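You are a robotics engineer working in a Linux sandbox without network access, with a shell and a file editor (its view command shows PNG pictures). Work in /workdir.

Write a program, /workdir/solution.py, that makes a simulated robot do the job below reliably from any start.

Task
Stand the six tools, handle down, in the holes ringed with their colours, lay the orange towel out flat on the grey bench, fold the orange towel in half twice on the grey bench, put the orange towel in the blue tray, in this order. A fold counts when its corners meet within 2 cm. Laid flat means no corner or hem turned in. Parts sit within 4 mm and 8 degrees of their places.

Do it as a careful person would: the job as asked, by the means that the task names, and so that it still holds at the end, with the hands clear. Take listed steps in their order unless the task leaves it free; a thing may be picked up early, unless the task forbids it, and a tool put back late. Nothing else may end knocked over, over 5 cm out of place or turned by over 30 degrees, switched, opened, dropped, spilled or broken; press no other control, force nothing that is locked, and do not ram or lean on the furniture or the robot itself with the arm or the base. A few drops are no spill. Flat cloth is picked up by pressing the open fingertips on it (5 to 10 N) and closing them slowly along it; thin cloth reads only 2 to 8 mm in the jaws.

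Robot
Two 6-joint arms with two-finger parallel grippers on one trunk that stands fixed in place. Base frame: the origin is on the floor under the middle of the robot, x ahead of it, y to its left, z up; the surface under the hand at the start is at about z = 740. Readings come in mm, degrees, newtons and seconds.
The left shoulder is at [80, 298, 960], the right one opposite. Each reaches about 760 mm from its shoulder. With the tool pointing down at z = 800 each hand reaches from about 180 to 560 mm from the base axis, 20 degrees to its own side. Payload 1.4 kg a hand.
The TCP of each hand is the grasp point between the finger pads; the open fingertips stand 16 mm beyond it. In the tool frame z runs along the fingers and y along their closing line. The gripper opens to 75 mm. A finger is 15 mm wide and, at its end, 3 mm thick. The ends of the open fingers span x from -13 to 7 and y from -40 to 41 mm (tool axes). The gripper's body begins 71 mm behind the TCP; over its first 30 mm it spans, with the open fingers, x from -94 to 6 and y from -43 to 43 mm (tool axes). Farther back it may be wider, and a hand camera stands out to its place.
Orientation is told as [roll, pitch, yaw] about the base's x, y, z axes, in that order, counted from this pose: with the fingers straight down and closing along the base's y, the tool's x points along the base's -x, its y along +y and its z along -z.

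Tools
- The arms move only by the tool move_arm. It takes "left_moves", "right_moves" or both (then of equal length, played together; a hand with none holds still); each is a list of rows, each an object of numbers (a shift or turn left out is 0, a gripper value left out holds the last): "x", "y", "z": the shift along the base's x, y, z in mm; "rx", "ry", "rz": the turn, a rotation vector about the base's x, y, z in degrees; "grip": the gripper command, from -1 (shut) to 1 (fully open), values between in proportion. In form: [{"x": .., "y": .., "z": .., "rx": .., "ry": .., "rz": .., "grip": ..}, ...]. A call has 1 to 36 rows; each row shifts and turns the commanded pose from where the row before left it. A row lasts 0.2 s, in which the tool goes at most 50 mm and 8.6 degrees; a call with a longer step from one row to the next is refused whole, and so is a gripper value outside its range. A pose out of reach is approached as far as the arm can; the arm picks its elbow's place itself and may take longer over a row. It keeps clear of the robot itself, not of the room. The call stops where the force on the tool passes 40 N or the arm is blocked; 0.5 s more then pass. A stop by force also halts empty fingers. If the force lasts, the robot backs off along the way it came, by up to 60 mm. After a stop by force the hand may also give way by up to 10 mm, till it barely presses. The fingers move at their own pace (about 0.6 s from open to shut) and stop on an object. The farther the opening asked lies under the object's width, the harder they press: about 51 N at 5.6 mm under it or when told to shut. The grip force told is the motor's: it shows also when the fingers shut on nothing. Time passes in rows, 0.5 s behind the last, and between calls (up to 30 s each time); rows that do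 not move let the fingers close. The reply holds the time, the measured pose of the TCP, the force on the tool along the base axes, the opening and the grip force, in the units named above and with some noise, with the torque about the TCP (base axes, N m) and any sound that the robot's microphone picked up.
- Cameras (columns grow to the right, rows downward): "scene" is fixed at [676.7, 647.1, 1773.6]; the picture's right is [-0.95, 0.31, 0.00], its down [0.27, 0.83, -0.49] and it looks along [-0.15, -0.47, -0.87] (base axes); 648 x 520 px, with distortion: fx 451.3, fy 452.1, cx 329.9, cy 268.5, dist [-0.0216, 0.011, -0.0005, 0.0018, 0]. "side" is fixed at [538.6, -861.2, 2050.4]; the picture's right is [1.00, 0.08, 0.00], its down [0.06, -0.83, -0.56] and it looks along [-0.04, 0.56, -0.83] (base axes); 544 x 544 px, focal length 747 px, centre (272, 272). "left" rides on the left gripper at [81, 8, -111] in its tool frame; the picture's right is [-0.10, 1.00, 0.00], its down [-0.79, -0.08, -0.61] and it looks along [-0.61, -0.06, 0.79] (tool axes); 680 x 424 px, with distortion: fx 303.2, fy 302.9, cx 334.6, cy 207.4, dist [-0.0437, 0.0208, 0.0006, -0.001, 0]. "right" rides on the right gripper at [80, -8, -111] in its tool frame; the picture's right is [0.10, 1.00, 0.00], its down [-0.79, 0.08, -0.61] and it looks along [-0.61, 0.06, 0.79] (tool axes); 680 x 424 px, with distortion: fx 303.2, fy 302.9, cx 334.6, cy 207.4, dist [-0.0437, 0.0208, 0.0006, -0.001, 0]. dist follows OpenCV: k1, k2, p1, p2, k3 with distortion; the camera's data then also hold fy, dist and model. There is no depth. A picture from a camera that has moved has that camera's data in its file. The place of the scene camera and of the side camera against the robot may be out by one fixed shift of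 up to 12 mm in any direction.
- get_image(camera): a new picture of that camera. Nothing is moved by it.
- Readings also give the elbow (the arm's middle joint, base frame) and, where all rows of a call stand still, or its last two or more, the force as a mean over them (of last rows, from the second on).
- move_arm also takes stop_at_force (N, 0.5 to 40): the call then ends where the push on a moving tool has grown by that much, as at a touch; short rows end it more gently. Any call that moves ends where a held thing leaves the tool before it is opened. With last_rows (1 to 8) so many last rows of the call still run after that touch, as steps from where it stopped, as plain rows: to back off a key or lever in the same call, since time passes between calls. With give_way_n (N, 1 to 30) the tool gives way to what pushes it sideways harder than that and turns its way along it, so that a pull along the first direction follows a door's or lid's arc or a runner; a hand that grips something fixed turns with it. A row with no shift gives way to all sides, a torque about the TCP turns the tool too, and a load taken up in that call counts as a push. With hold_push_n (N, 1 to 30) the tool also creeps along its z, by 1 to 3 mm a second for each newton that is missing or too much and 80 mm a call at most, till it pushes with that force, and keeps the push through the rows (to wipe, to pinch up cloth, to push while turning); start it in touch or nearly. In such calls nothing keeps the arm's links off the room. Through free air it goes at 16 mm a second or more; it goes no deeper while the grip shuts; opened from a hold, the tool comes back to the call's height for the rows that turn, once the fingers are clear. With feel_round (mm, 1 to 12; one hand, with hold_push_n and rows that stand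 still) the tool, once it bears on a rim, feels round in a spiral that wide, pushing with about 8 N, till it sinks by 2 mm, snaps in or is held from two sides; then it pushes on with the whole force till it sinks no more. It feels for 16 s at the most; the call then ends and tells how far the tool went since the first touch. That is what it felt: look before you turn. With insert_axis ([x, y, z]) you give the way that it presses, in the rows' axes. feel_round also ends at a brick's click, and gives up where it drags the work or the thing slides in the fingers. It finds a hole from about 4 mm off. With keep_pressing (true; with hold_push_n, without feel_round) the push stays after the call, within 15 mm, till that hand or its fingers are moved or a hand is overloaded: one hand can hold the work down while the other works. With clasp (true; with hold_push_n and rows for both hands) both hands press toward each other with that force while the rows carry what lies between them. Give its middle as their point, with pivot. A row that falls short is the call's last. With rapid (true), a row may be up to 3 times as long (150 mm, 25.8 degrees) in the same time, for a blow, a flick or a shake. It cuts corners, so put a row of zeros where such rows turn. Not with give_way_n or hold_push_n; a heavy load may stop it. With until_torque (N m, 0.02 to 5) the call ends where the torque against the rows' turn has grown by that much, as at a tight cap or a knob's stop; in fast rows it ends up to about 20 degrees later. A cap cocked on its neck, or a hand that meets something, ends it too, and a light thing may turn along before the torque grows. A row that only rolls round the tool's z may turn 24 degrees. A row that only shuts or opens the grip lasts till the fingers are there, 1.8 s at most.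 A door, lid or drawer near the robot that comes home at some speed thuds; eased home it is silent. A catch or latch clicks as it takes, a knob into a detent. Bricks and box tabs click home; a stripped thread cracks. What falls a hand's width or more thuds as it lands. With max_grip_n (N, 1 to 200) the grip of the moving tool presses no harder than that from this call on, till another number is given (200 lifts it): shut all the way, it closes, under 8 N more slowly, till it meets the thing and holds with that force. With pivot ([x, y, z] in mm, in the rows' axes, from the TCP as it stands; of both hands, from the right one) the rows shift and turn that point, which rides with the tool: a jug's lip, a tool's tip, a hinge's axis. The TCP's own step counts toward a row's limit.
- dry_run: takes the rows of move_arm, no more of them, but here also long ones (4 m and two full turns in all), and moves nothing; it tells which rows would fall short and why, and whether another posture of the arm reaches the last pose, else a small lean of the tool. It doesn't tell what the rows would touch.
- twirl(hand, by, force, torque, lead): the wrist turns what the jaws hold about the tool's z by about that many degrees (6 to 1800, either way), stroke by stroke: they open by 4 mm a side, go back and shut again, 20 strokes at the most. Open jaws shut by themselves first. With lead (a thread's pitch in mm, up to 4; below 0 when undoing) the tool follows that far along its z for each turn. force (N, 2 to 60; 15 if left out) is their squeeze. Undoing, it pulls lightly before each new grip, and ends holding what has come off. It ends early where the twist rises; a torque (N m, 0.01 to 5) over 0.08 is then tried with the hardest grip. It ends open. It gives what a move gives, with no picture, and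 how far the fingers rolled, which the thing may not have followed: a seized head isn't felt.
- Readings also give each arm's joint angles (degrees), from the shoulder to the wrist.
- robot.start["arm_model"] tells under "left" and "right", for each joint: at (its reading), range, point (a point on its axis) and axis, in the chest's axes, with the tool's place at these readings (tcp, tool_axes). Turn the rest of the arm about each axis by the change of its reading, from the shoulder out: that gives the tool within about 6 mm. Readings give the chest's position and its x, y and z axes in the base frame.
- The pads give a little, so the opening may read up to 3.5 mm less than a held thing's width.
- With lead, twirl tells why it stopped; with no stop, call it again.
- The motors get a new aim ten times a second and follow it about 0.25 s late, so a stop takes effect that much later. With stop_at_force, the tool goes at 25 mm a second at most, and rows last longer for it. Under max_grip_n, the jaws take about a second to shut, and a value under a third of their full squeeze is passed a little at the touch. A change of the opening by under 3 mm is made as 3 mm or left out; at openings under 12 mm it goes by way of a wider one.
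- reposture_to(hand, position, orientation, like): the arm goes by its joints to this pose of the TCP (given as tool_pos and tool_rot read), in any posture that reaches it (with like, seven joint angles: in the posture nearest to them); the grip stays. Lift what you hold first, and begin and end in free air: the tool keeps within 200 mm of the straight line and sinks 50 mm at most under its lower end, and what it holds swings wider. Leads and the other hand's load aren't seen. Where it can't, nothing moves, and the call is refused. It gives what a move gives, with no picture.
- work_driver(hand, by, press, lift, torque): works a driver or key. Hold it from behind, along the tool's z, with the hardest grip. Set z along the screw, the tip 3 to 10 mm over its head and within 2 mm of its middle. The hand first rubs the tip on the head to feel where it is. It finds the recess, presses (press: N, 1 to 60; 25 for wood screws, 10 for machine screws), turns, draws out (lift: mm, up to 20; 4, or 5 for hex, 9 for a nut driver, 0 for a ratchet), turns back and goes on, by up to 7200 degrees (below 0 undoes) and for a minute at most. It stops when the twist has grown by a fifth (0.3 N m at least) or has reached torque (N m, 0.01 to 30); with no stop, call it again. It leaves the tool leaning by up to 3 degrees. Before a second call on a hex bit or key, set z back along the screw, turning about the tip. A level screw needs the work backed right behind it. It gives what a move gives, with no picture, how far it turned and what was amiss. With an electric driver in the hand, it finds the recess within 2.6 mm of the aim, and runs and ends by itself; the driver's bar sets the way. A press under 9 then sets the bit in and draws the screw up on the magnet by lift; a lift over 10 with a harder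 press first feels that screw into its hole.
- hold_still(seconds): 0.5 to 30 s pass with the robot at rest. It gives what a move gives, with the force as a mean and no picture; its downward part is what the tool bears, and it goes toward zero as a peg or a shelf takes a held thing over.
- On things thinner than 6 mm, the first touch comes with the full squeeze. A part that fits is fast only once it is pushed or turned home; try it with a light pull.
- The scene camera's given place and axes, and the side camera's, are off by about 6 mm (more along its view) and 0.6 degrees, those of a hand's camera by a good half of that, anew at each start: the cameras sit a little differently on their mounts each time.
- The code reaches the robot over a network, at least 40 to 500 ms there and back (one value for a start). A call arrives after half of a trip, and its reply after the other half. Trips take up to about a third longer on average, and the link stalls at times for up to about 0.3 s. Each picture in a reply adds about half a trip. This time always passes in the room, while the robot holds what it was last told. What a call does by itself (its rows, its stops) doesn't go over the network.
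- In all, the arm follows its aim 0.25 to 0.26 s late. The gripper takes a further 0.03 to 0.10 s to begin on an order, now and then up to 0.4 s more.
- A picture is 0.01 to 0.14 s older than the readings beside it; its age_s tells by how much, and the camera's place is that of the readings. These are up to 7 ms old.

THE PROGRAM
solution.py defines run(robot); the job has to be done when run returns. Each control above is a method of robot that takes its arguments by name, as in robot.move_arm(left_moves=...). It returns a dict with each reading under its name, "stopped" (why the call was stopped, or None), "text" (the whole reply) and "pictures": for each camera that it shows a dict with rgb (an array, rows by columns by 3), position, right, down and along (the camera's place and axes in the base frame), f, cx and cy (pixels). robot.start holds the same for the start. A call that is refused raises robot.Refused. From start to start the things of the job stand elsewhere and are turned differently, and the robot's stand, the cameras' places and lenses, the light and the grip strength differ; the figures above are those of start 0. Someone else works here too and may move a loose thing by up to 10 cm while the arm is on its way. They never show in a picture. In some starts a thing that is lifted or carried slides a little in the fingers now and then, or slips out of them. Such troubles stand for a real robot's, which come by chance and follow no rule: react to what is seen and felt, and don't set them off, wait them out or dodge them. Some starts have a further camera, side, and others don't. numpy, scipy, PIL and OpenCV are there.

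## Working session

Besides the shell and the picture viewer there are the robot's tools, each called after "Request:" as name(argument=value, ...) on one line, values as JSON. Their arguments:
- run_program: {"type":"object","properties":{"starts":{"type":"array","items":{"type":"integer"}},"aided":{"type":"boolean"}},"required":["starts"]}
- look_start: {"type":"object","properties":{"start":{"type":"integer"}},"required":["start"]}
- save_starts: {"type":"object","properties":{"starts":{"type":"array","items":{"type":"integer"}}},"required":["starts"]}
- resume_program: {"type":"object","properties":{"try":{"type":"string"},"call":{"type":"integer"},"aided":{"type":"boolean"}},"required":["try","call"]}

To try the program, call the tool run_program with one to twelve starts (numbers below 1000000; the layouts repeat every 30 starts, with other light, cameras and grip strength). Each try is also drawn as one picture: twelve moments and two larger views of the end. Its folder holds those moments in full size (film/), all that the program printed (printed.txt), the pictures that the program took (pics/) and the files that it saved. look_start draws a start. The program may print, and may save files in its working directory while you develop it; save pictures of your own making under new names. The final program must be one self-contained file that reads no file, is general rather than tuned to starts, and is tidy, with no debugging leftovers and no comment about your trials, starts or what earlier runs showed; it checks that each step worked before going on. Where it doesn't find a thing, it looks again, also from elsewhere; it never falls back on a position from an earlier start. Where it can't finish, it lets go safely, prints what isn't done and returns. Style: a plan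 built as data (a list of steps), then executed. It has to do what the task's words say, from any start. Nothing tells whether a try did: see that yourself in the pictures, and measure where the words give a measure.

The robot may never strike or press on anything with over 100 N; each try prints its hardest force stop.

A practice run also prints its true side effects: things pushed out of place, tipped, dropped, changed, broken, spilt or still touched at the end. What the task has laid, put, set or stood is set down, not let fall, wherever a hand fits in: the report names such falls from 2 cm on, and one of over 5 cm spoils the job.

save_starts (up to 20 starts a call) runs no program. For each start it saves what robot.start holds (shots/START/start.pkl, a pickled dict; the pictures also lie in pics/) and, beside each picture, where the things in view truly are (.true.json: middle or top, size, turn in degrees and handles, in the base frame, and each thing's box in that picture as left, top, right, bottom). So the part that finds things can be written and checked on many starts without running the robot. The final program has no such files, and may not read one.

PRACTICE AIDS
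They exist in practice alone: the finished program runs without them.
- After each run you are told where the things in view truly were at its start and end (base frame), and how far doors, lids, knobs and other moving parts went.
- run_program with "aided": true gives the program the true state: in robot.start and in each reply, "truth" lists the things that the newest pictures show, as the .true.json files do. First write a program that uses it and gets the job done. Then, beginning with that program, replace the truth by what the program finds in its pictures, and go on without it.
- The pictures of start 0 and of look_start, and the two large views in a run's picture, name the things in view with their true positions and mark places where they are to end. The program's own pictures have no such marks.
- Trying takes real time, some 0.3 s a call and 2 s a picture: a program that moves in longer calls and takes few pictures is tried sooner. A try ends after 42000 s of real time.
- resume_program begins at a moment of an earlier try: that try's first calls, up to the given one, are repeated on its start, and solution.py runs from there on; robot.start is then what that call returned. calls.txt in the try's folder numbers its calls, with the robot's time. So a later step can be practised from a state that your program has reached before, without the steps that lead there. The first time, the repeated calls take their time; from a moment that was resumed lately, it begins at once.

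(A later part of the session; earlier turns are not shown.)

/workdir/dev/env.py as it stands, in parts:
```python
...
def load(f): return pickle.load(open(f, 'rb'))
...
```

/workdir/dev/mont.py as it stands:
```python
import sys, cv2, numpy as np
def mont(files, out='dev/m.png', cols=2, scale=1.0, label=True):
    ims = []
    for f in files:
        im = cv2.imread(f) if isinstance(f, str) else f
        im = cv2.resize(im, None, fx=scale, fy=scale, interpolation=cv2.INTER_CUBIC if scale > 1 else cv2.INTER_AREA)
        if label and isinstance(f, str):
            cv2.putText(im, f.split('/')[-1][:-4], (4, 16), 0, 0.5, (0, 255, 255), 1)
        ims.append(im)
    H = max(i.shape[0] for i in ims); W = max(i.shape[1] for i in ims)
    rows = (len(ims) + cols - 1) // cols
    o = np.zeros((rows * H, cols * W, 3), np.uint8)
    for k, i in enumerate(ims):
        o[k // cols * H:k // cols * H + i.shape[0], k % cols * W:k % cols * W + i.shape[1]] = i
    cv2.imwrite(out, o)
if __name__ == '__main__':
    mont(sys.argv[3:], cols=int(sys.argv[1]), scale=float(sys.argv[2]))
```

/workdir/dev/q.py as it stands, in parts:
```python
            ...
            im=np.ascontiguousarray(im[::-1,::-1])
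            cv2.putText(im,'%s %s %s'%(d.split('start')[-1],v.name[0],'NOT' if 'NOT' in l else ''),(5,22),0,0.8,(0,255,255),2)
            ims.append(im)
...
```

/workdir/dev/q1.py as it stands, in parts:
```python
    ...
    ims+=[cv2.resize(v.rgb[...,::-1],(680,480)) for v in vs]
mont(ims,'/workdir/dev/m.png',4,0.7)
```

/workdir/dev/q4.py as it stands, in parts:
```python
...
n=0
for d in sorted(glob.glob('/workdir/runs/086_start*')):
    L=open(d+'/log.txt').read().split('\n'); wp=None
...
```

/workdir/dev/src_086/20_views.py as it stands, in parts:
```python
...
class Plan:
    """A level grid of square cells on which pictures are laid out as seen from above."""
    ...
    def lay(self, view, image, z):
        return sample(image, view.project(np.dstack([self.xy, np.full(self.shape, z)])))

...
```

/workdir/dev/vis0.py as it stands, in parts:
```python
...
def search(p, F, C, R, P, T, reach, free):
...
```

```bash
cd /workdir; awk '$1>1060 && $1<1215' runs/086_start218/log.txt | grep -v "slid\|travel\|  tray " | cut -c1-330
```

```text
1061.7 #573   sight left [[-1.0, -1.0], [0.0, -23.0], [13.0, -2.0], [1.0, -3.0]] [272. 152.  16. 216.] 0.94
1061.7 #573   corner left 0 [233.5  51.7] [-4.5 -7.3] [72.  0.  0. 88.] 0.94
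1061.7 #574   sight right [[1.0, -5.0], [0.0, 5.0], [2.0, 7.0], [-1.0, 6.0]] [296. 216.   0. 184.] 0.97
1061.7 #574   corner right 1 [ 250.4 -228.7] [-0.5  0.2] [88. 88.  0.  0.] 1.0
1066.0 #577   low [ 0.5 -1.1  5. ] [-0.5  0.   3.1] [-3.4 -2.7  4.9] [ 0.8 -0.4  1.9]
1069.4 #578   shut [ 6.3 -3.8  4.3] [ 0.3  0.7 12.4] 3.8 [ 3.2 -0.3  2.1] [-2.3 -1.9  5.4] 3.8 | [[273,-224,757],[256,54,753],[635,74,743],[655,-219,743]] 0.95
1069.4 #578   held [ 21.1 -25.    4.3] 3.8 [18.2 20.5  2.1] 3.8 | [[635.0,74.0,743.0],[256.0,54.0,753.0],[655.0,-219.0,743.0],[273.0,-224.0,757.0]]
1069.4 #578   trim 0.0
1069.4 #578    carry {'l': '-87/7/53/26 -87/7/33/26 -87/7/11/25 -87/7/30/25', 'r': '92/7/29/26 92/8/31/26 92/8/9/25 92/8/27/25'}
1074.8 #580   apex left 3.5 [[497.0, -228.0], [478.0, 63.0]] [[3.0, 1.0], [-4.0, -4.0]] [ 16. 136. 296.   0.] 0.92 lack [1.9 0.6] | [[265,-222,923],[250,52,916],[481,75,743],[498,-217,743]] 0.59
1074.8 #581   apex right 2.9 [[497.0, -214.0], [478.0, 80.0]] [[2.0, 15.0], [-4.0, 13.0]] [ 16. 144. 296. 120.] 0.88 lack [2.4 4.9] | [[265,-222,923],[250,52,916],[481,75,743],[498,-217,743]] 0.59
1074.8 #581    carry {'l': '-86/8/28/43 -86/7/36/50 -86/7/42/57', 'r': '93/7/27/43 93/8/38/50 93/8/43/57'}
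1079.7 #584   corner left 3 [478.4  74.9] [0.3 3.1] [ 0.  0. 88. 88.] 1.0
1079.7 #584   corner right 2 [ 492.7 -217.3] [-4.   3.7] [ 0. 88. 80.  0.] 1.0
1079.7 #584    carry {'l': '-86/7/43/51', 'r': '93/7/42/52'}
1082.7 #585   before [ 2.1 -7.8 18.3] 3.5 [ 0.6  4.8 20.3] 2.9 | [[485.0,77.0,743.0],[439.0,78.0,772.0],[495.0,-218.0,743.0],[450.0,-199.0,779.0]]
1086.2 #588   down [441.1  63.5] [ 2.  -3.5 17.7] 3.5 [ 443.8 -188.8] [ 0.5  1.5 15.2] 2.9 gap 235.35 252.38 | [[486.0,77.0,743.0],[441.0,80.0,771.0],[495.0,-218.0,743.0],[450.0,-202.0,774.0]]
1087.7 #589    carry {'l': '-87/8/31/18 -87/8/15/29', 'r': '94/8/39/59 94/8/25/64'}
1094.1 #595   slab [[281, 77], [284, -220], [489, -220], [481, 87]] [205. 297. 200. 308.] 0.97 lack [1.5 2.1 3.  8.6] creased 5228.0 | [[484,-201,750],[477,87,758],[487,77,743],[495,-218,743]] 0.52
1094.1 #595   slab [[281, 77], [284, -220], [489, -220], [481, 87]] [205. 298. 200. 308.] 0.99 lack [1.4 2.1 3.  8.6] creased 5228.0 | [[484,-201,750],[477,87,758],[487,77,743],[495,-218,743]] 0.52
1094.1 #595    peer right [ 489.4 -220.7  753. ] [-0. -0. -1.] 496.34 0.0 136.34 7.64 56.84
1100.4 #597   PEER 69 right 740.0 2 18.23 [[10.0, -15.0], [11.0, -15.0], [11.0, -14.0]] | [[487.0,77.0,743.0],[477.0,87.0,758.0],[495.0,-218.0,743.0],[484.0,-201.0,750.0]]
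1100.4 #597    peer left [481.8  87.5 753. ] [-0. -0. -1.] 586.34 0.0 -133.66 26.45 33.55
1107.9 #599   PEER 70 left 740.0 2 15.93 [[-11.0, -9.0], [-3.0, -3.0], [1.0, 1.0]] | [[487.0,77.0,743.0],[477.0,87.0,758.0],[495.0,-218.0,743.0],[484.0,-201.0,750.0]]
1107.9 #599   GAPS [15.4 13.1] | [[487.0,77.0,743.0],[477.0,87.0,758.0],[495.0,-218.0,743.0],[484.0,-201.0,750.0]]
1107.9 #599 DONE fold the towel in half open 0.52 top 758.0 pairs [288. 278.  20.  14. 306. 295.] by height [[0, 0, 743], [-8, 295, 743], [-11, 17, 750], [-18, 305, 758]] tray ([479.0, -413.0, 755.0], -90.0) | [[487.0,77.0,743.0],[477.0,87.0,758.0],[495.0,-218.0,743.0],[484.0,-201.0,750.0]]
1107.9 #599 checkpoint fold the towel in half
1107.9 #599 STEP turn the towel lengthwise
1107.9 #599   TURN -95.9 [ 21.6 -17.3] 124.34 | [[487.0,77.0,743.0],[477.0,87.0,758.0],[495.0,-218.0,743.0],[484.0,-201.0,750.0]]
1107.9 #599    stages {'l': '39/0/40/49 23/0/47/49 7/0/41/49 -8/0/32/48 -24/0/7/49 -40/15/34/47 -56/24/35/44', 'r': '39/0/39/49 23/0/44/49 7/0/49/49 -8/0/53/49 -24/0/51/48 -40/0/44/49 -56/0/37/49'}
1120.3 #603   pressed 1.5 l [-2.4 -0.1 -2.2] [-0.1 -0.6  2.1] r [-2.3 -1.5 -3.3] [-0.7 -0.2  1.5] | [[484,-201,750],[477,87,758],[487,77,743],[495,-218,743]] 0.52
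1139.4 #615   slab [[256, -53], [315, -254], [599, -157], [547, 32]] [300. 210. 303. 197.] 0.98 lack [1.5 3.9 9.7 0.6] creased 4996.0 | [[331,-233,750],[605,-146,756],[598,-158,743],[320,-249,743]] 0.52
1139.4 #615 NOT DONE turn the towel lengthwise open 0.52 top 759.0 pairs [287. 277.  19.  14. 303. 293.] by height [[0, 0, 743], [278, 91, 743], [11, 16, 750], [285, 103, 756]] tray ([479.0, -413.0, 755.0], -90.0) | [[598.0,-158.0,743.0],[605.0,-146.0,756.0],[320.0,-249.0,743.0],[331.0,-233.0,750.0]]
1139.4 #615 checkpoint not turn the towel lengthwise
1139.4 #615   slab [[256, -53], [315, -254], [599, -157], [547, 32]] [300. 210. 303. 197.] 0.98 lack [1.5 3.9 9.7 0.6] creased 4996.0 | [[331,-233,750],[605,-146,756],[598,-158,743],[320,-249,743]] 0.52
1139.4 #615 STEP turn the towel lengthwise
1139.4 #615   TURN -18.57 [-23.8  22.3] 50.68 | [[598.0,-158.0,743.0],[605.0,-146.0,756.0],[320.0,-249.0,743.0],[331.0,-233.0,750.0]]
1139.4 #615    stages {'l': '-34/15/18/47 -43/15/15/47 -52/15/14/46', 'r': '-34/0/53/40 -43/0/46/46 -52/0/41/49'}
1150.2 #619   pressed 1.5 l [-1.6  2.  -4.2] [ 6.2 -4.2  1.7] r [-4.2 -0.8 -0.2] [-0.1  0.5  1.7] | [[331,-233,750],[605,-146,757],[598,-158,743],[320,-249,743]] 0.52
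1162.1 #627   slab [[256, -53], [315, -254], [601, -158], [548, 33]] [302. 209. 305. 198.] 0.96 lack [1.1 4.  9.4 1.4] creased 4952.0 | [[331,-233,750],[605,-147,757],[598,-159,743],[320,-249,743]] 0.52
1162.1 #627 NOT DONE turn the towel lengthwise open 0.52 top 759.0 pairs [287. 277.  19.  14. 303. 292.] by height [[0, 0, 743], [278, 90, 743], [11, 16, 750], [285, 102, 757]] tray ([479.0, -413.0, 755.0], -90.0) | [[598.0,-159.0,743.0],[605.0,-147.0,757.0],[320.0,-249.0,743.0],[331.0,-233.0,750.0]]
1162.1 #627 checkpoint not turn the towel lengthwise
1162.1 #627   slab [[256, -53], [315, -254], [601, -158], [548, 33]] [302. 209. 305. 198.] 0.96 lack [1.1 4.  9.4 1.4] creased 4952.0 | [[331,-233,750],[605,-147,757],[598,-159,743],[320,-249,743]] 0.52
1162.1 #627 STEP turn the towel lengthwise
1162.1 #627   TURN -18.49 [-24.5  22.2] 50.61 | [[598.0,-159.0,743.0],[605.0,-147.0,757.0],[320.0,-249.0,743.0],[331.0,-233.0,750.0]]
1162.1 #627    stages {'l': '-34/15/17/47 -43/15/15/47 -52/16/14/46', 'r': '-34/0/53/40 -43/0/46/46 -52/0/41/49'}
1172.9 #631   pressed 1.5 l [-3.5  2.1 -4.8] [-0.8  0.7  2.2] r [-3.8 -1.4 -0.7] [ 0.1 -0.2  1.4] | [[331,-233,750],[605,-147,757],[598,-159,743],[320,-249,743]] 0.52
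1187.3 #641   slab [[258, -51], [310, -252], [600, -159], [547, 32]] [304. 208. 301. 199.] 0.98 lack [0.3 4.1 9.  0.3] creased 5152.0 | [[327,-231,750],[605,-148,757],[599,-161,743],[316,-247,743]] 0.52
1187.3 #641 NOT DONE turn the towel lengthwise open 0.52 top 759.0 pairs [290. 281.  19.  14. 305. 296.] by height [[0, 0, 743], [283, 86, 743], [11, 16, 750], [289, 99, 757]] tray ([479.0, -413.0, 755.0], -90.0) | [[599.0,-161.0,743.0],[605.0,-148.0,757.0],[316.0,-247.0,743.0],[327.0,-231.0,750.0]]
1187.3 #641 checkpoint not turn the towel lengthwise
1187.3 #641   slab [[258, -51], [310, -252], [600, -159], [547, 32]] [304. 208. 301. 199.] 0.98 lack [0.3 4.1 9.  0.3] creased 5152.0 | [[327,-231,750],[605,-148,757],[599,-161,743],[316,-247,743]] 0.52
1187.3 #641 STEP turn the towel lengthwise
1187.3 #641   TURN -17.83 [-23.3  21.9] 49.98 | [[599.0,-161.0,743.0],[605.0,-148.0,757.0],[316.0,-247.0,743.0],[327.0,-231.0,750.0]]
1187.3 #641    stages {'l': '-35/15/17/47 -52/15/14/46', 'r': '-35/0/52/40 -52/0/41/49'}
1198.7 #645   pressed 1.5 l [-3.4  1.4 -5.2] [0.1 0.1 2.5] r [-2.2 -1.2  0.1] [-0.1 -0.2  1.7] | [[327,-231,750],[605,-148,757],[599,-160,743],[316,-247,743]] 0.52
1209.0 #652   slab [[258, -52], [311, -253], [600, -159], [550, 33]] [304. 208. 305. 199.] 0.96 lack [0.3 4.2 8.4 1.3] creased 5216.0 | [[327,-231,750],[605,-148,757],[599,-160,743],[316,-247,743]] 0.52
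1209.0 #652 NOT DONE turn the towel lengthwise open 0.52 top 759.0 pairs [290. 281.  19.  13. 305. 296.] by height [[0, 0, 743], [283, 87, 743], [11, 16, 750], [289, 99, 757]] tray ([479.0, -413.0, 755.0], -90.0) | [[599.0,-160.0,743.0],[605.0,-148.0,757.0],[316.0,-247.0,743.0],[327.0,-231.0,750.0]]
1209.0 #652 checkpoint not turn the towel lengthwise
1209.0 #652 STEP lay the towel flat
1212.5 #657 workplace [245.  -86.2] 90.78 -175.31 moved [   0.3 -104.3    4. ] ([479.0, -413.0, 755.0], -90.0)
1212.5 #657   slab [[256, -51], [311, -252], [606, -162], [552, 34]] [309. 208. 309. 204.] 0.96 lack [ 1.6  4.6 14.4  2.8] creased 5232.0 | [[327,-231,750],[605,-148,757],[599,-160,743],[316,-247,743]] 0.52
1212.5 #657 UNFLAT open 0.52 top 759.0 pairs [290. 281.  19.  13. 305. 296.] by height [[0, 0, 743], [283, 87, 743], [11, 16, 750], [289, 99, 757]] tray ([479.0, -413.0, 755.0], -90.0)
1212.5 #657   slab [[256, -51], [311, -252], [606, -162], [552, 34]] [309. 208. 309. 204.] 0.96 lack [ 1.6  4.6 14.4  2.8] creased 5232.0 | [[327,-231,750],[605,-148,757],[599,-160,743],[316,-247,743]] 0.52
```

```bash
cd /workdir/dev; cat > q5.py <<'E'
from env import *
import re
ims=[]
for d in sorted(glob.glob('/workdir/runs/086_start*')):
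    for l in open(d+'/log.txt'):
        m=re.search(r'PEER (\d+) (\w+) 740.0 2 ',l)
        if not m: continue
        C=np.array(json.loads(l.split('| ')[-1])); a,b=(C[0],C[1]) if m[2]=='left' else (C[2],C[3])
        if b[2]-740<21: continue
        (views,corner,outward,floor,top,_,S)=load(d+'/d%03d_peer.pkl'%int(m[1])); v=views[0]
        plan=Plan(corner[:2]-[110,80],corner[:2]+[50,80],0.5)
        im=np.dstack([plan.lay(v,v.rgb[...,c].astype(np.float32),752) for c in (2,1,0)]).clip(0,255).astype(np.uint8).copy()
        cv2.putText(im,'%s %s %s'%(d[-3:],m[2][0],(b-[*a[:2],740]).astype(int)),(5,18),0,0.55,(255,255,255),1)
        ims.append(im)
print(len(ims)); mont(ims[:20],'/workdir/dev/m.png',5,1.0)
E
python3 q5.py
```

```text
18
```

View /workdir/dev/m.png

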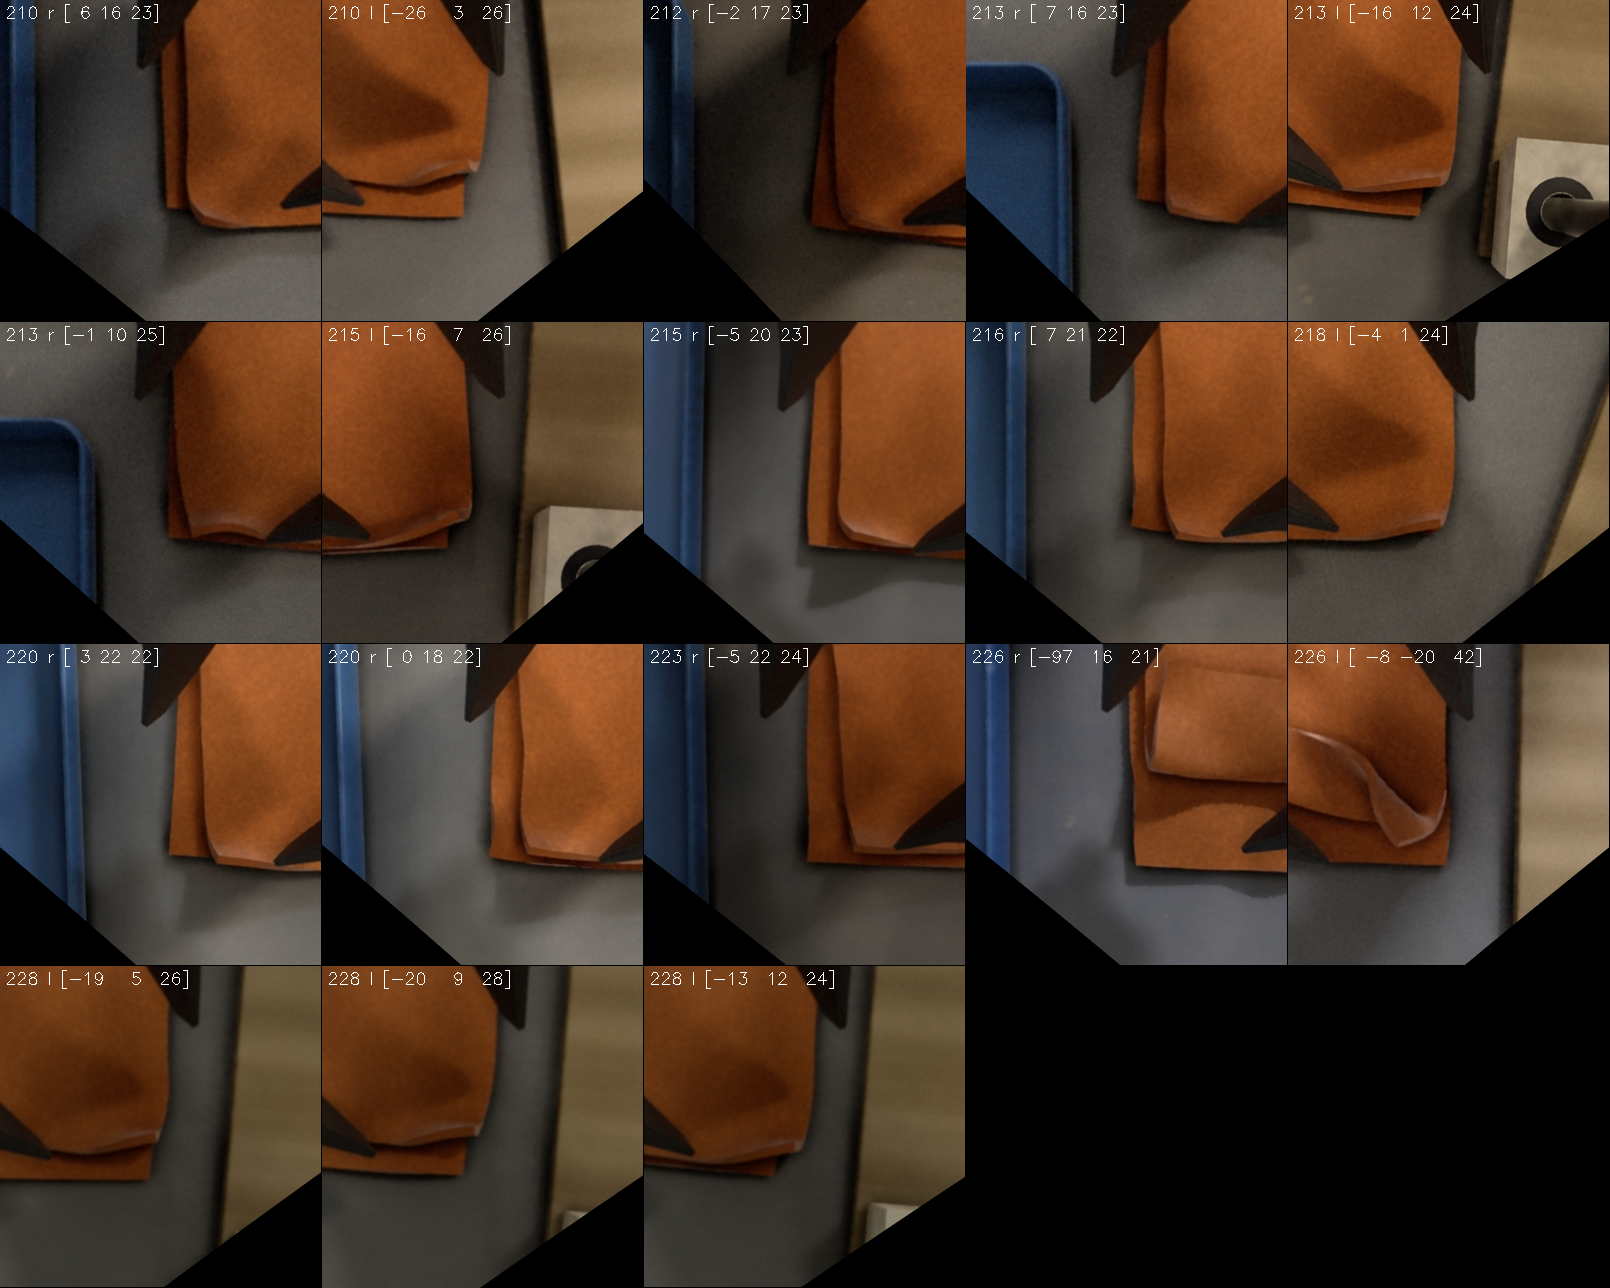

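```bash
cd /workdir; grep -h -A7 "in tray" runs/086_start*/log.txt | grep -E "in tray|peer|PEER" | cut -c1-260
```

```text
 863.6 #472   in tray 31008.0 [157.7 210. ] 0.94 -31.34 [16.8 -1.7  0. ] 2.41 [ 505.  -388.7  740. ] 0.65 | [[427,-451,752],[428,-461,765],[426,-444,768],[434,-450,747]] 0.26
 863.6 #472    peer right [ 421.2 -474.5  769. ] [-0. -0. -1.] 48.07 0.0 48.07 22.94 36.7
 869.2 #474    peer right [ 426.2 -465.8  756.5] [ 0.9  0.  -0.5] 3.07 0.0 3.07 36.15 35.07
 874.0 #476   PEER 59 right 744.0 4 24.3 [[19.0, 3.0], [21.0, 3.0], [23.0, 9.0], [11.0, 10.0]] | [[434.0,-450.0,747.0],[427.0,-451.0,752.0],[426.0,-444.0,768.0],[428.0,-461.0,765.0]]
2836.2 #1415   in tray 32032.0 [156.5 227. ] 0.9 -17.2 [23.4 -1.8  0. ] 0.55 [ 509.6 -392.4  740. ] 0.79 | [[451,-466,763],[457,-470,760],[444,-459,747],[431,-430,750]] 0.26
2836.2 #1415    peer right [ 421.4 -474.8  769. ] [-0. -0. -1.] 46.33 0.0 46.33 21.69 36.7
2841.9 #1417    peer right [ 437.7 -465.9  756.5] [ 0.9  0.  -0.5] 1.33 0.0 1.33 37.94 35.07
2846.7 #1419   PEER 182 right 744.0 4 45.35 [[-1.0, 2.0], [29.0, 14.0], [37.0, 26.0], [28.0, 20.0]] | [[444.0,-459.0,747.0],[457.0,-470.0,760.0],[431.0,-430.0,750.0],[451.0,-466.0,763.0]]
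1071.4 #595   in tray 29040.0 [156.3 207.8] 0.89 -36.91 [ 1.9 -0.2  0. ] 9.05 [ 519.5 -397.   740. ] -0.07 | [[422,-478,771],[444,-493,747],[420,-489,747],[422,-489,754]] 0.25
1071.4 #595    peer right [ 430.9 -490.6  769. ] [-0. -0. -1.] 53.97 0.0 53.97 23.69 26.59
1077.0 #597    peer right [ 435.8 -482.1  756.5] [ 0.8  0.1 -0.5] 8.97 0.0 8.97 44.03 25.34
1081.6 #599   PEER 67 right 744.0 4 15.23 [[11.0, -3.0], [12.0, -3.0], [15.0, 5.0], [8.0, -5.0]] | [[444.0,-493.0,747.0],[420.0,-489.0,747.0],[422.0,-478.0,771.0],[422.0,-489.0,754.0]]
2903.8 #1314   in tray 29788.0 [153.5 205.4] 0.95 -27.06 [11.3 13.8  0. ] 6.27 [ 555.1 -383.9  740. ] 0.57 | [[488,-451,752],[483,-450,764],[485,-438,766],[488,-443,747]] 0.26
2903.8 #1314    peer right [ 473.4 -458.4  769. ] [-0. -0. -1.] 51.84 0.0 51.84 13.41 43.82
2910.4 #1316    peer right [ 474.4 -452.1  756.5] [ 0.9  0.1 -0.5] 6.84 0.0 6.84 45.84 32.5
2915.8 #1318   PEER 171 right 744.0 4 16.21 [[11.0, 0.0], [12.0, 1.0], [14.0, 8.0], [3.0, 3.0]] | [[488.0,-443.0,747.0],[488.0,-451.0,752.0],[485.0,-438.0,766.0],[483.0,-450.0,764.0]]
1991.5 #892   in tray 32084.0 [156. 212.] 0.97 -26.57 [19.8 10.8  0. ] 1.11 [ 398.  -400.4  740. ] -1.11 | [[315,-437,766],[316,-435,747],[315,-445,752],[317,-446,758]] 0.26
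1991.5 #892    peer right [ 312. -468.  769.] [-0. -0. -1.] 45.0 0.0 45.0 39.91 42.9
1997.8 #894    peer right [ 311.3 -460.6  756.5] [ 0.9  0.  -0.5] 0.0 148.72 0.0 13.65 0.5
2003.4 #896   PEER 103 right 744.0 4 13.71 [[8.0, -4.0], [9.0, -3.0], [10.0, -0.0], [1.0, 8.0]] | [[316.0,-435.0,747.0],[315.0,-445.0,752.0],[315.0,-437.0,766.0],[317.0,-446.0,758.0]]
2349.6 #1245   in tray 31212.0 [158.3 214.5] 0.92 -31.56 [10.9  9.2  0. ] -1.58 [ 514.4 -318.4  740. ] 0.03 | [[418,-368,752],[413,-379,759],[413,-363,769],[421,-363,747]] 0.27
2349.6 #1245    peer right [ 416.  -385.4  769. ] [-0. -0. -1.] 43.45 0.0 43.45 19.53 34.45
2355.1 #1247    peer right [ 417.2 -380.4  756.5] [ 0.9 -0.  -0.5] -1.55 0.0 -1.55 24.04 29.95
2359.7 #1249   PEER 153 right 744.0 4 20.52 [[14.0, -2.0], [16.0, -1.0], [17.0, 2.0], [-1.0, 10.0]] | [[421.0,-363.0,747.0],[418.0,-368.0,752.0],[413.0,-363.0,769.0],[413.0,-379.0,759.0]]
 756.9 #448   in tray 29528.0 [148.7 209.7] 0.95 -37.3 [ 2.4 -8.1  0. ] 3.65 [ 396.5 -371.4  740. ] 0.16 | [[298,-452,751],[301,-457,762],[299,-454,767],[297,-440,747]] 0.25
 756.9 #448    peer right [ 299.2 -460.7  769. ] [-0. -0. -1.] 48.81 0.0 48.81 42.28 28.64
 762.5 #450    peer right [ 302.5 -455.2  756.5] [ 0.9  0.1 -0.5] 3.81 74.19 -62.04 30.15 6.8
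 770.1 #452   PEER 57 right 744.0 4 20.49 [[-3.0, -3.0], [2.0, -0.0], [3.0, 2.0], [-15.0, -8.0]] | [[297.0,-440.0,747.0],[298.0,-452.0,751.0],[299.0,-454.0,767.0],[301.0,-457.0,762.0]]
2714.0 #1309   in tray 30304.0 [156. 214.] 0.91 -26.67 [17.9 -0.1  0. ] -2.09 [ 433.1 -298.5  740. ] 2.09 | [[351,-350,747],[335,-353,788],[337,-372,770],[336,-366,764]] 0.26
2714.0 #1309    peer right [ 344. -376.  769.] [-0. -0. -1.] 45.0 0.0 45.0 28.11 40.17
2719.9 #1311    peer right [ 352.2 -371.6  756.5] [ 0.9  0.  -0.5] 0.0 7.3 0.0 11.21 7.86
2725.0 #1313   PEER 155 right 744.0 4 50.13 [[15.0, -1.0], [18.0, 1.0], [19.0, 1.0], [-31.0, 6.0]] | [[351.0,-350.0,747.0],[336.0,-366.0,764.0],[335.0,-353.0,788.0],[337.0,-372.0,770.0]]
2528.0 #1245   in tray 30092.0 [152.7 210.2] 0.94 -36.26 [10.5  7.8  0. ] 2.12 [ 443.2 -343.2  740. ] 1.12 | [[359,-402,752],[366,-412,766],[364,-398,767],[358,-400,747]] 0.26
2528.0 #1245    peer right [ 353.  -417.4  769. ] [-0. -0. -1.] 48.24 0.0 48.24 35.38 36.76
2533.9 #1247    peer right [ 360.1 -413.3  756.5] [ 0.9  0.  -0.5] 3.24 0.0 3.24 16.58 14.05
2538.9 #1249   PEER 159 right 744.0 4 15.12 [[4.0, -5.0], [14.0, 1.0], [15.0, 3.0], [2.0, -2.0]] | [[358.0,-400.0,747.0],[359.0,-402.0,752.0],[364.0,-398.0,767.0],[366.0,-412.0,766.0]]
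2508.4 #1208   in tray 32832.0 [159.1 227.1] 0.91 -22.56 [ 22.8 -10.7   0. ] -3.86 [ 567.  -388.2  740. ] 2.42 | [[473,-487,756],[472,-479,752],[470,-464,747],[475,-470,773]] 0.27
2508.4 #1208    peer right [ 474.7 -474.6  769. ] [-0. -0. -1.] 43.57 7.5 58.57 16.6 28.66
2514.7 #1210    peer right [ 485.6 -474.3  756.5] [ 0.9 -0.  -0.5] -1.43 0.0 -1.43 50.9 29.29
2520.0 #1212   PEER 154 right 744.0 4 28.48 [[15.0, -2.0], [16.0, -2.0], [16.0, -1.0], [-11.0, -9.0]] | [[470.0,-464.0,747.0],[472.0,-479.0,752.0],[475.0,-470.0,773.0],[473.0,-487.0,756.0]]
```

```bash
cd /workdir/dev; ls; wc -l src/*; diff -rq src src_086; cat full.py; cat build.sh; cat devlib.py
```

```text
G.pkl
a1.py
a2.py
a3.py
a4.py
a5.py
a6.py
a7.py
a8.py
a9.py
b1.py
b2.py
b3.py
b4.py
b5.py
b6.py
b7.py
b8.py
build.sh
c1.py
c2.py
c3.py
c4.py
c5.py
chain.py
chain2.py
chain3.py
chain4.py
chain5.py
chain6.py
chain7.py
crop.py
d1.py
d2.py
devlib.py
e1.py
ed.py
env.py
f1.py
f2.py
fits.pkl
fp.py
full.py
g1.py
h.py
h1.py
h2.py
k1.py
k2.py
kin0.py
last.sh
lay.py
layouts.py
m.png
m1.png
m2.png
mont.py
p1.py
p10.py
p2.py
p3.py
p4.py
p5.py
p6.py
p7.py
p8.py
p9.py
pick.py
q.py
q1.py
q2.py
q3.py
q4.py
q5.py
r1.py
r2.py
s.py
s2.py
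s3.py
s4.py
s5.py
show.py
src
src_048
src_049
src_050
src_051
src_052
src_056
src_056pre
src_057
src_068
src_083
src_084
src_085
src_086
t1.py
t10.py
t11.py
t12.py
t13.py
t14.py
t2.py
t3.py
t4.py
t5.py
t6.py
t7.py
t8.py
t9.py
top.py
u1.py
u2.py
u3.py
u4.py
u5.py
v.py
vis0.py
w1.py
w2.py
w3.py
w4.py
z.py
z2.py
z3.py
   157 src/10_geometry.py
   120 src/20_views.py
   206 src/30_board.py
   270 src/40_arms.py
   308 src/50_survey.py
   388 src/60_tools.py
   121 src/65_reach.py
   257 src/68_finding.py
   167 src/70_cloth.py
   103 src/72_tray.py
   220 src/74_flatten.py
   327 src/76_fold.py
    90 src/90_plan.py
  2734 total
MAIN_VAR = dict()
TIME_LIMIT = 2700.0
PATIENCE = (1000, 2200, 2700), (19.0, CORNERS_MEET, 60)
#!/bin/bash
# usage: build.sh main.py
cd /workdir; cat dev/src/[0-9]*.py dev/devlib.py "$1" > solution.py && python3 -c "
import ast;ast.parse(open('/workdir/solution.py').read())" && date


# ======== development helpers (not part of the final program)
import copy, os, pickle, time, traceback
np.set_printoptions(precision=1, suppress=True, linewidth=220)
_STATE = dict(t=0.0, calls=0, truth={}, n=0)
def LOG(*a):
    with open('log.txt', 'a') as f:
        print('%6.1f #%d' % (_STATE['t'], _STATE['calls']), *[round(float(x), 2) if isinstance(x, (float, np.floating)) else x for x in a], file=f)
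def SAVE(name, image):
    _STATE['n'] += 1
    cv2.imwrite('d%03d_%s.png' % (_STATE['n'], name), np.ascontiguousarray(image[..., ::-1]) if image.ndim == 3 else image)
def DUMP(name, thing):
    _STATE['n'] += 1
    pickle.dump(thing, open('d%03d_%s.pkl' % (_STATE['n'], name), 'wb'))
def TRUTH(name):
    return _STATE['truth'].get(name)
def ALIAS():
    import sys, types
    m = types.ModuleType('<run_path>'); m.__dict__.update(globals()); sys.modules['<run_path>'] = m
def _slim(self):
    d = dict(self.__dict__); d.pop('lab', None); d['free'] = d['free'].astype(np.uint8); return d
def _fat(self, d):
    self.__dict__.update(d); self.free = self.free.astype(np.float32); self.lab = cv2.cvtColor(self.rgb.astype(np.float32) / 255, cv2.COLOR_RGB2Lab)
View.__getstate__, View.__setstate__ = _slim, _fat
class Spy:
    def __init__(self, robot):
        ALIAS()
        self._r = robot; self.start = robot.start; self.Refused = robot.Refused
        self._see(robot.start)
    def _see(self, r):
        _STATE['t'] = r.get('t', _STATE['t'])
        for o in r.get('truth', []):
            if 'top' in o: _STATE.setdefault('places', {})[o['name']] = o
            if 'centre' in o: _STATE['truth'][o['name']] = o
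        odd = {k: v for k, v in r.items() if not any(s in k for s in ('tool_', 'ft_force', 'torque', 'gripper_', 'joint angles', 'elbow', 'chest', 'truth', 'pictures', 'text', 'arm_model', 'joints allow', 'mean force', 'taken', 'stops so far', 'stopped in')) and k != 't' and v}
        if odd: LOG('  REPLY', odd)
    def __getattr__(self, name):
        def call(**k):
            r = getattr(self._r, name)(**k)
            _STATE['calls'] += 1
            self._see(r)
            return r
        return call
def CHECKPOINT(tag, scene, *things):
    robot, scene.rig.robot = scene.rig.robot, None
    pickle.dump((scene, things), open('cp_%d.pkl' % _STATE['calls'], 'wb'))
    scene.rig.robot = robot
    LOG('checkpoint', tag)
def RESTORE(robot, path):
    scene, things = pickle.load(open(path, 'rb'))
    scene.rig.robot = robot
    if getattr(scene, 'tray', None) is None:
        scene.tray = None
    _STATE['calls'] = int(path.split('_')[-1][:-4])
    return (scene, *things)
def TOWEL():
    o = TRUTH('orange towel')
    return np.array(o['own_corners'])
def SNAP(rig, tag, names=None):
    views = [rig.look(n) for n in (names or rig.fixed)]
    DUMP(tag, views)
    o = TRUTH('orange towel') or {}
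    LOG('SNAP', _STATE['n'], tag, np.array(o.get('own_corners', [])).astype(int).tolist(), o.get('lies_open'), o.get('top_z'), {k: v for k, v in o.items() if k not in ('name', 'centre', 'corners', 'own_corners', 'lies_open', 'top_z', 'box')})
    return views
def TRUE_TRAY(scene):
    o = TRUTH('blue tray') or _STATE['places']['blue tray']
    scene.tray = Tray(level_pose(o.get('centre', o.get('top')), wrap(o['yaw'] + 90, 180)))
def P(*a): return np.array(a, float)
def two(rig, a, b, Ra, Rb):
    return {rig.left: (np.array(a, float), Ra), rig.right: (np.array(b, float), Rb)}
def go(rig, *steps, **k):
    LOG('   slack', [[round(a.slack(p)) for a, p in poses.items()] for poses in steps])
    rig.move({a: [poses[a] for poses in steps] for a in steps[0]}, **k)
def VARIANT(base, variants):
    "the variant for this try, by the number of its folder"
    import glob
    n = max(int(os.path.basename(d)[:3]) for d in glob.glob('/workdir/runs/[0-9]*'))
    LOG('VARIANT', n, os.getcwd(), variants[(n - base) % len(variants)])
    return variants[(n - base) % len(variants)]
def CORNERS():
    o = TRUTH('orange towel') or {}
    return '| %s %s' % (str(np.array(o.get('own_corners', [])).astype(int).tolist()).replace(' ', ''), o.get('lies_open'))
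VAR = {}
def REPORT():
    o = TRUTH('orange towel'); t = TRUTH('blue tray')
    if not o: return ''
    c = np.array(o['own_corners']); d = cdist(c[:, :2], c[:, :2]); order = c[:, 2].argsort()
    return 'open %s top %s pairs %s by height %s tray %s' % (o.get('lies_open'), o.get('top_z'), d[np.triu_indices(4, 1)].round(), (c[order] - c[order[0]] * [1, 1, 0]).astype(int).tolist(), t and (t['centre'], t['yaw']))
def AUTORESTORE(robot):
    import glob, re
    best = (1e9, None)
    for log in glob.glob('/workdir/runs/*/log.txt'):
        for t, n in re.findall(r'([\d.]+) #(\d+) checkpoint', open(log).read()):
            path = os.path.dirname(log) + '/cp_%s.pkl' % n
            if abs(float(t) - robot.start['t']) < 1.5 and os.path.exists(path):
                s, _ = pickle.load(open(path, 'rb'))
                d = sum(length(forward(a.side, a.q)[0] - robot.start[a.name + '_tool_pos']) for a in s.rig.arms.values()) + abs(float(t) - robot.start['t'])
                best = min(best, (d, path))
    out = RESTORE(robot, best[1])
    LOG('restored', best)
    for a in out[0].rig.arms.values():
        a.read(robot.start)
    return out
def ORDER():
    "truth indices: A1 (lower, left), A2 (upper, left), B1 (lower, right), B2 (upper, right) of the halved towel"
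    if not TRUTH('orange towel'): return
    c = TOWEL(); o = c[:, 0].argsort(); held, free = o[:2], o[2:]
    held = held[np.argsort(-c[held, 1])]; free = free[np.argsort(-c[free, 1])]
    VAR['order'] = [free[0], held[0], free[1], held[1]]
class _Rows(np.ndarray):
    def __str__(self): return '| ' + str(np.asarray(self).round(1).tolist()).replace(' ', '')
def STACK():
    return (TOWEL()[VAR['order']] if 'order' in VAR else np.zeros((4, 3))).view(_Rows)
```

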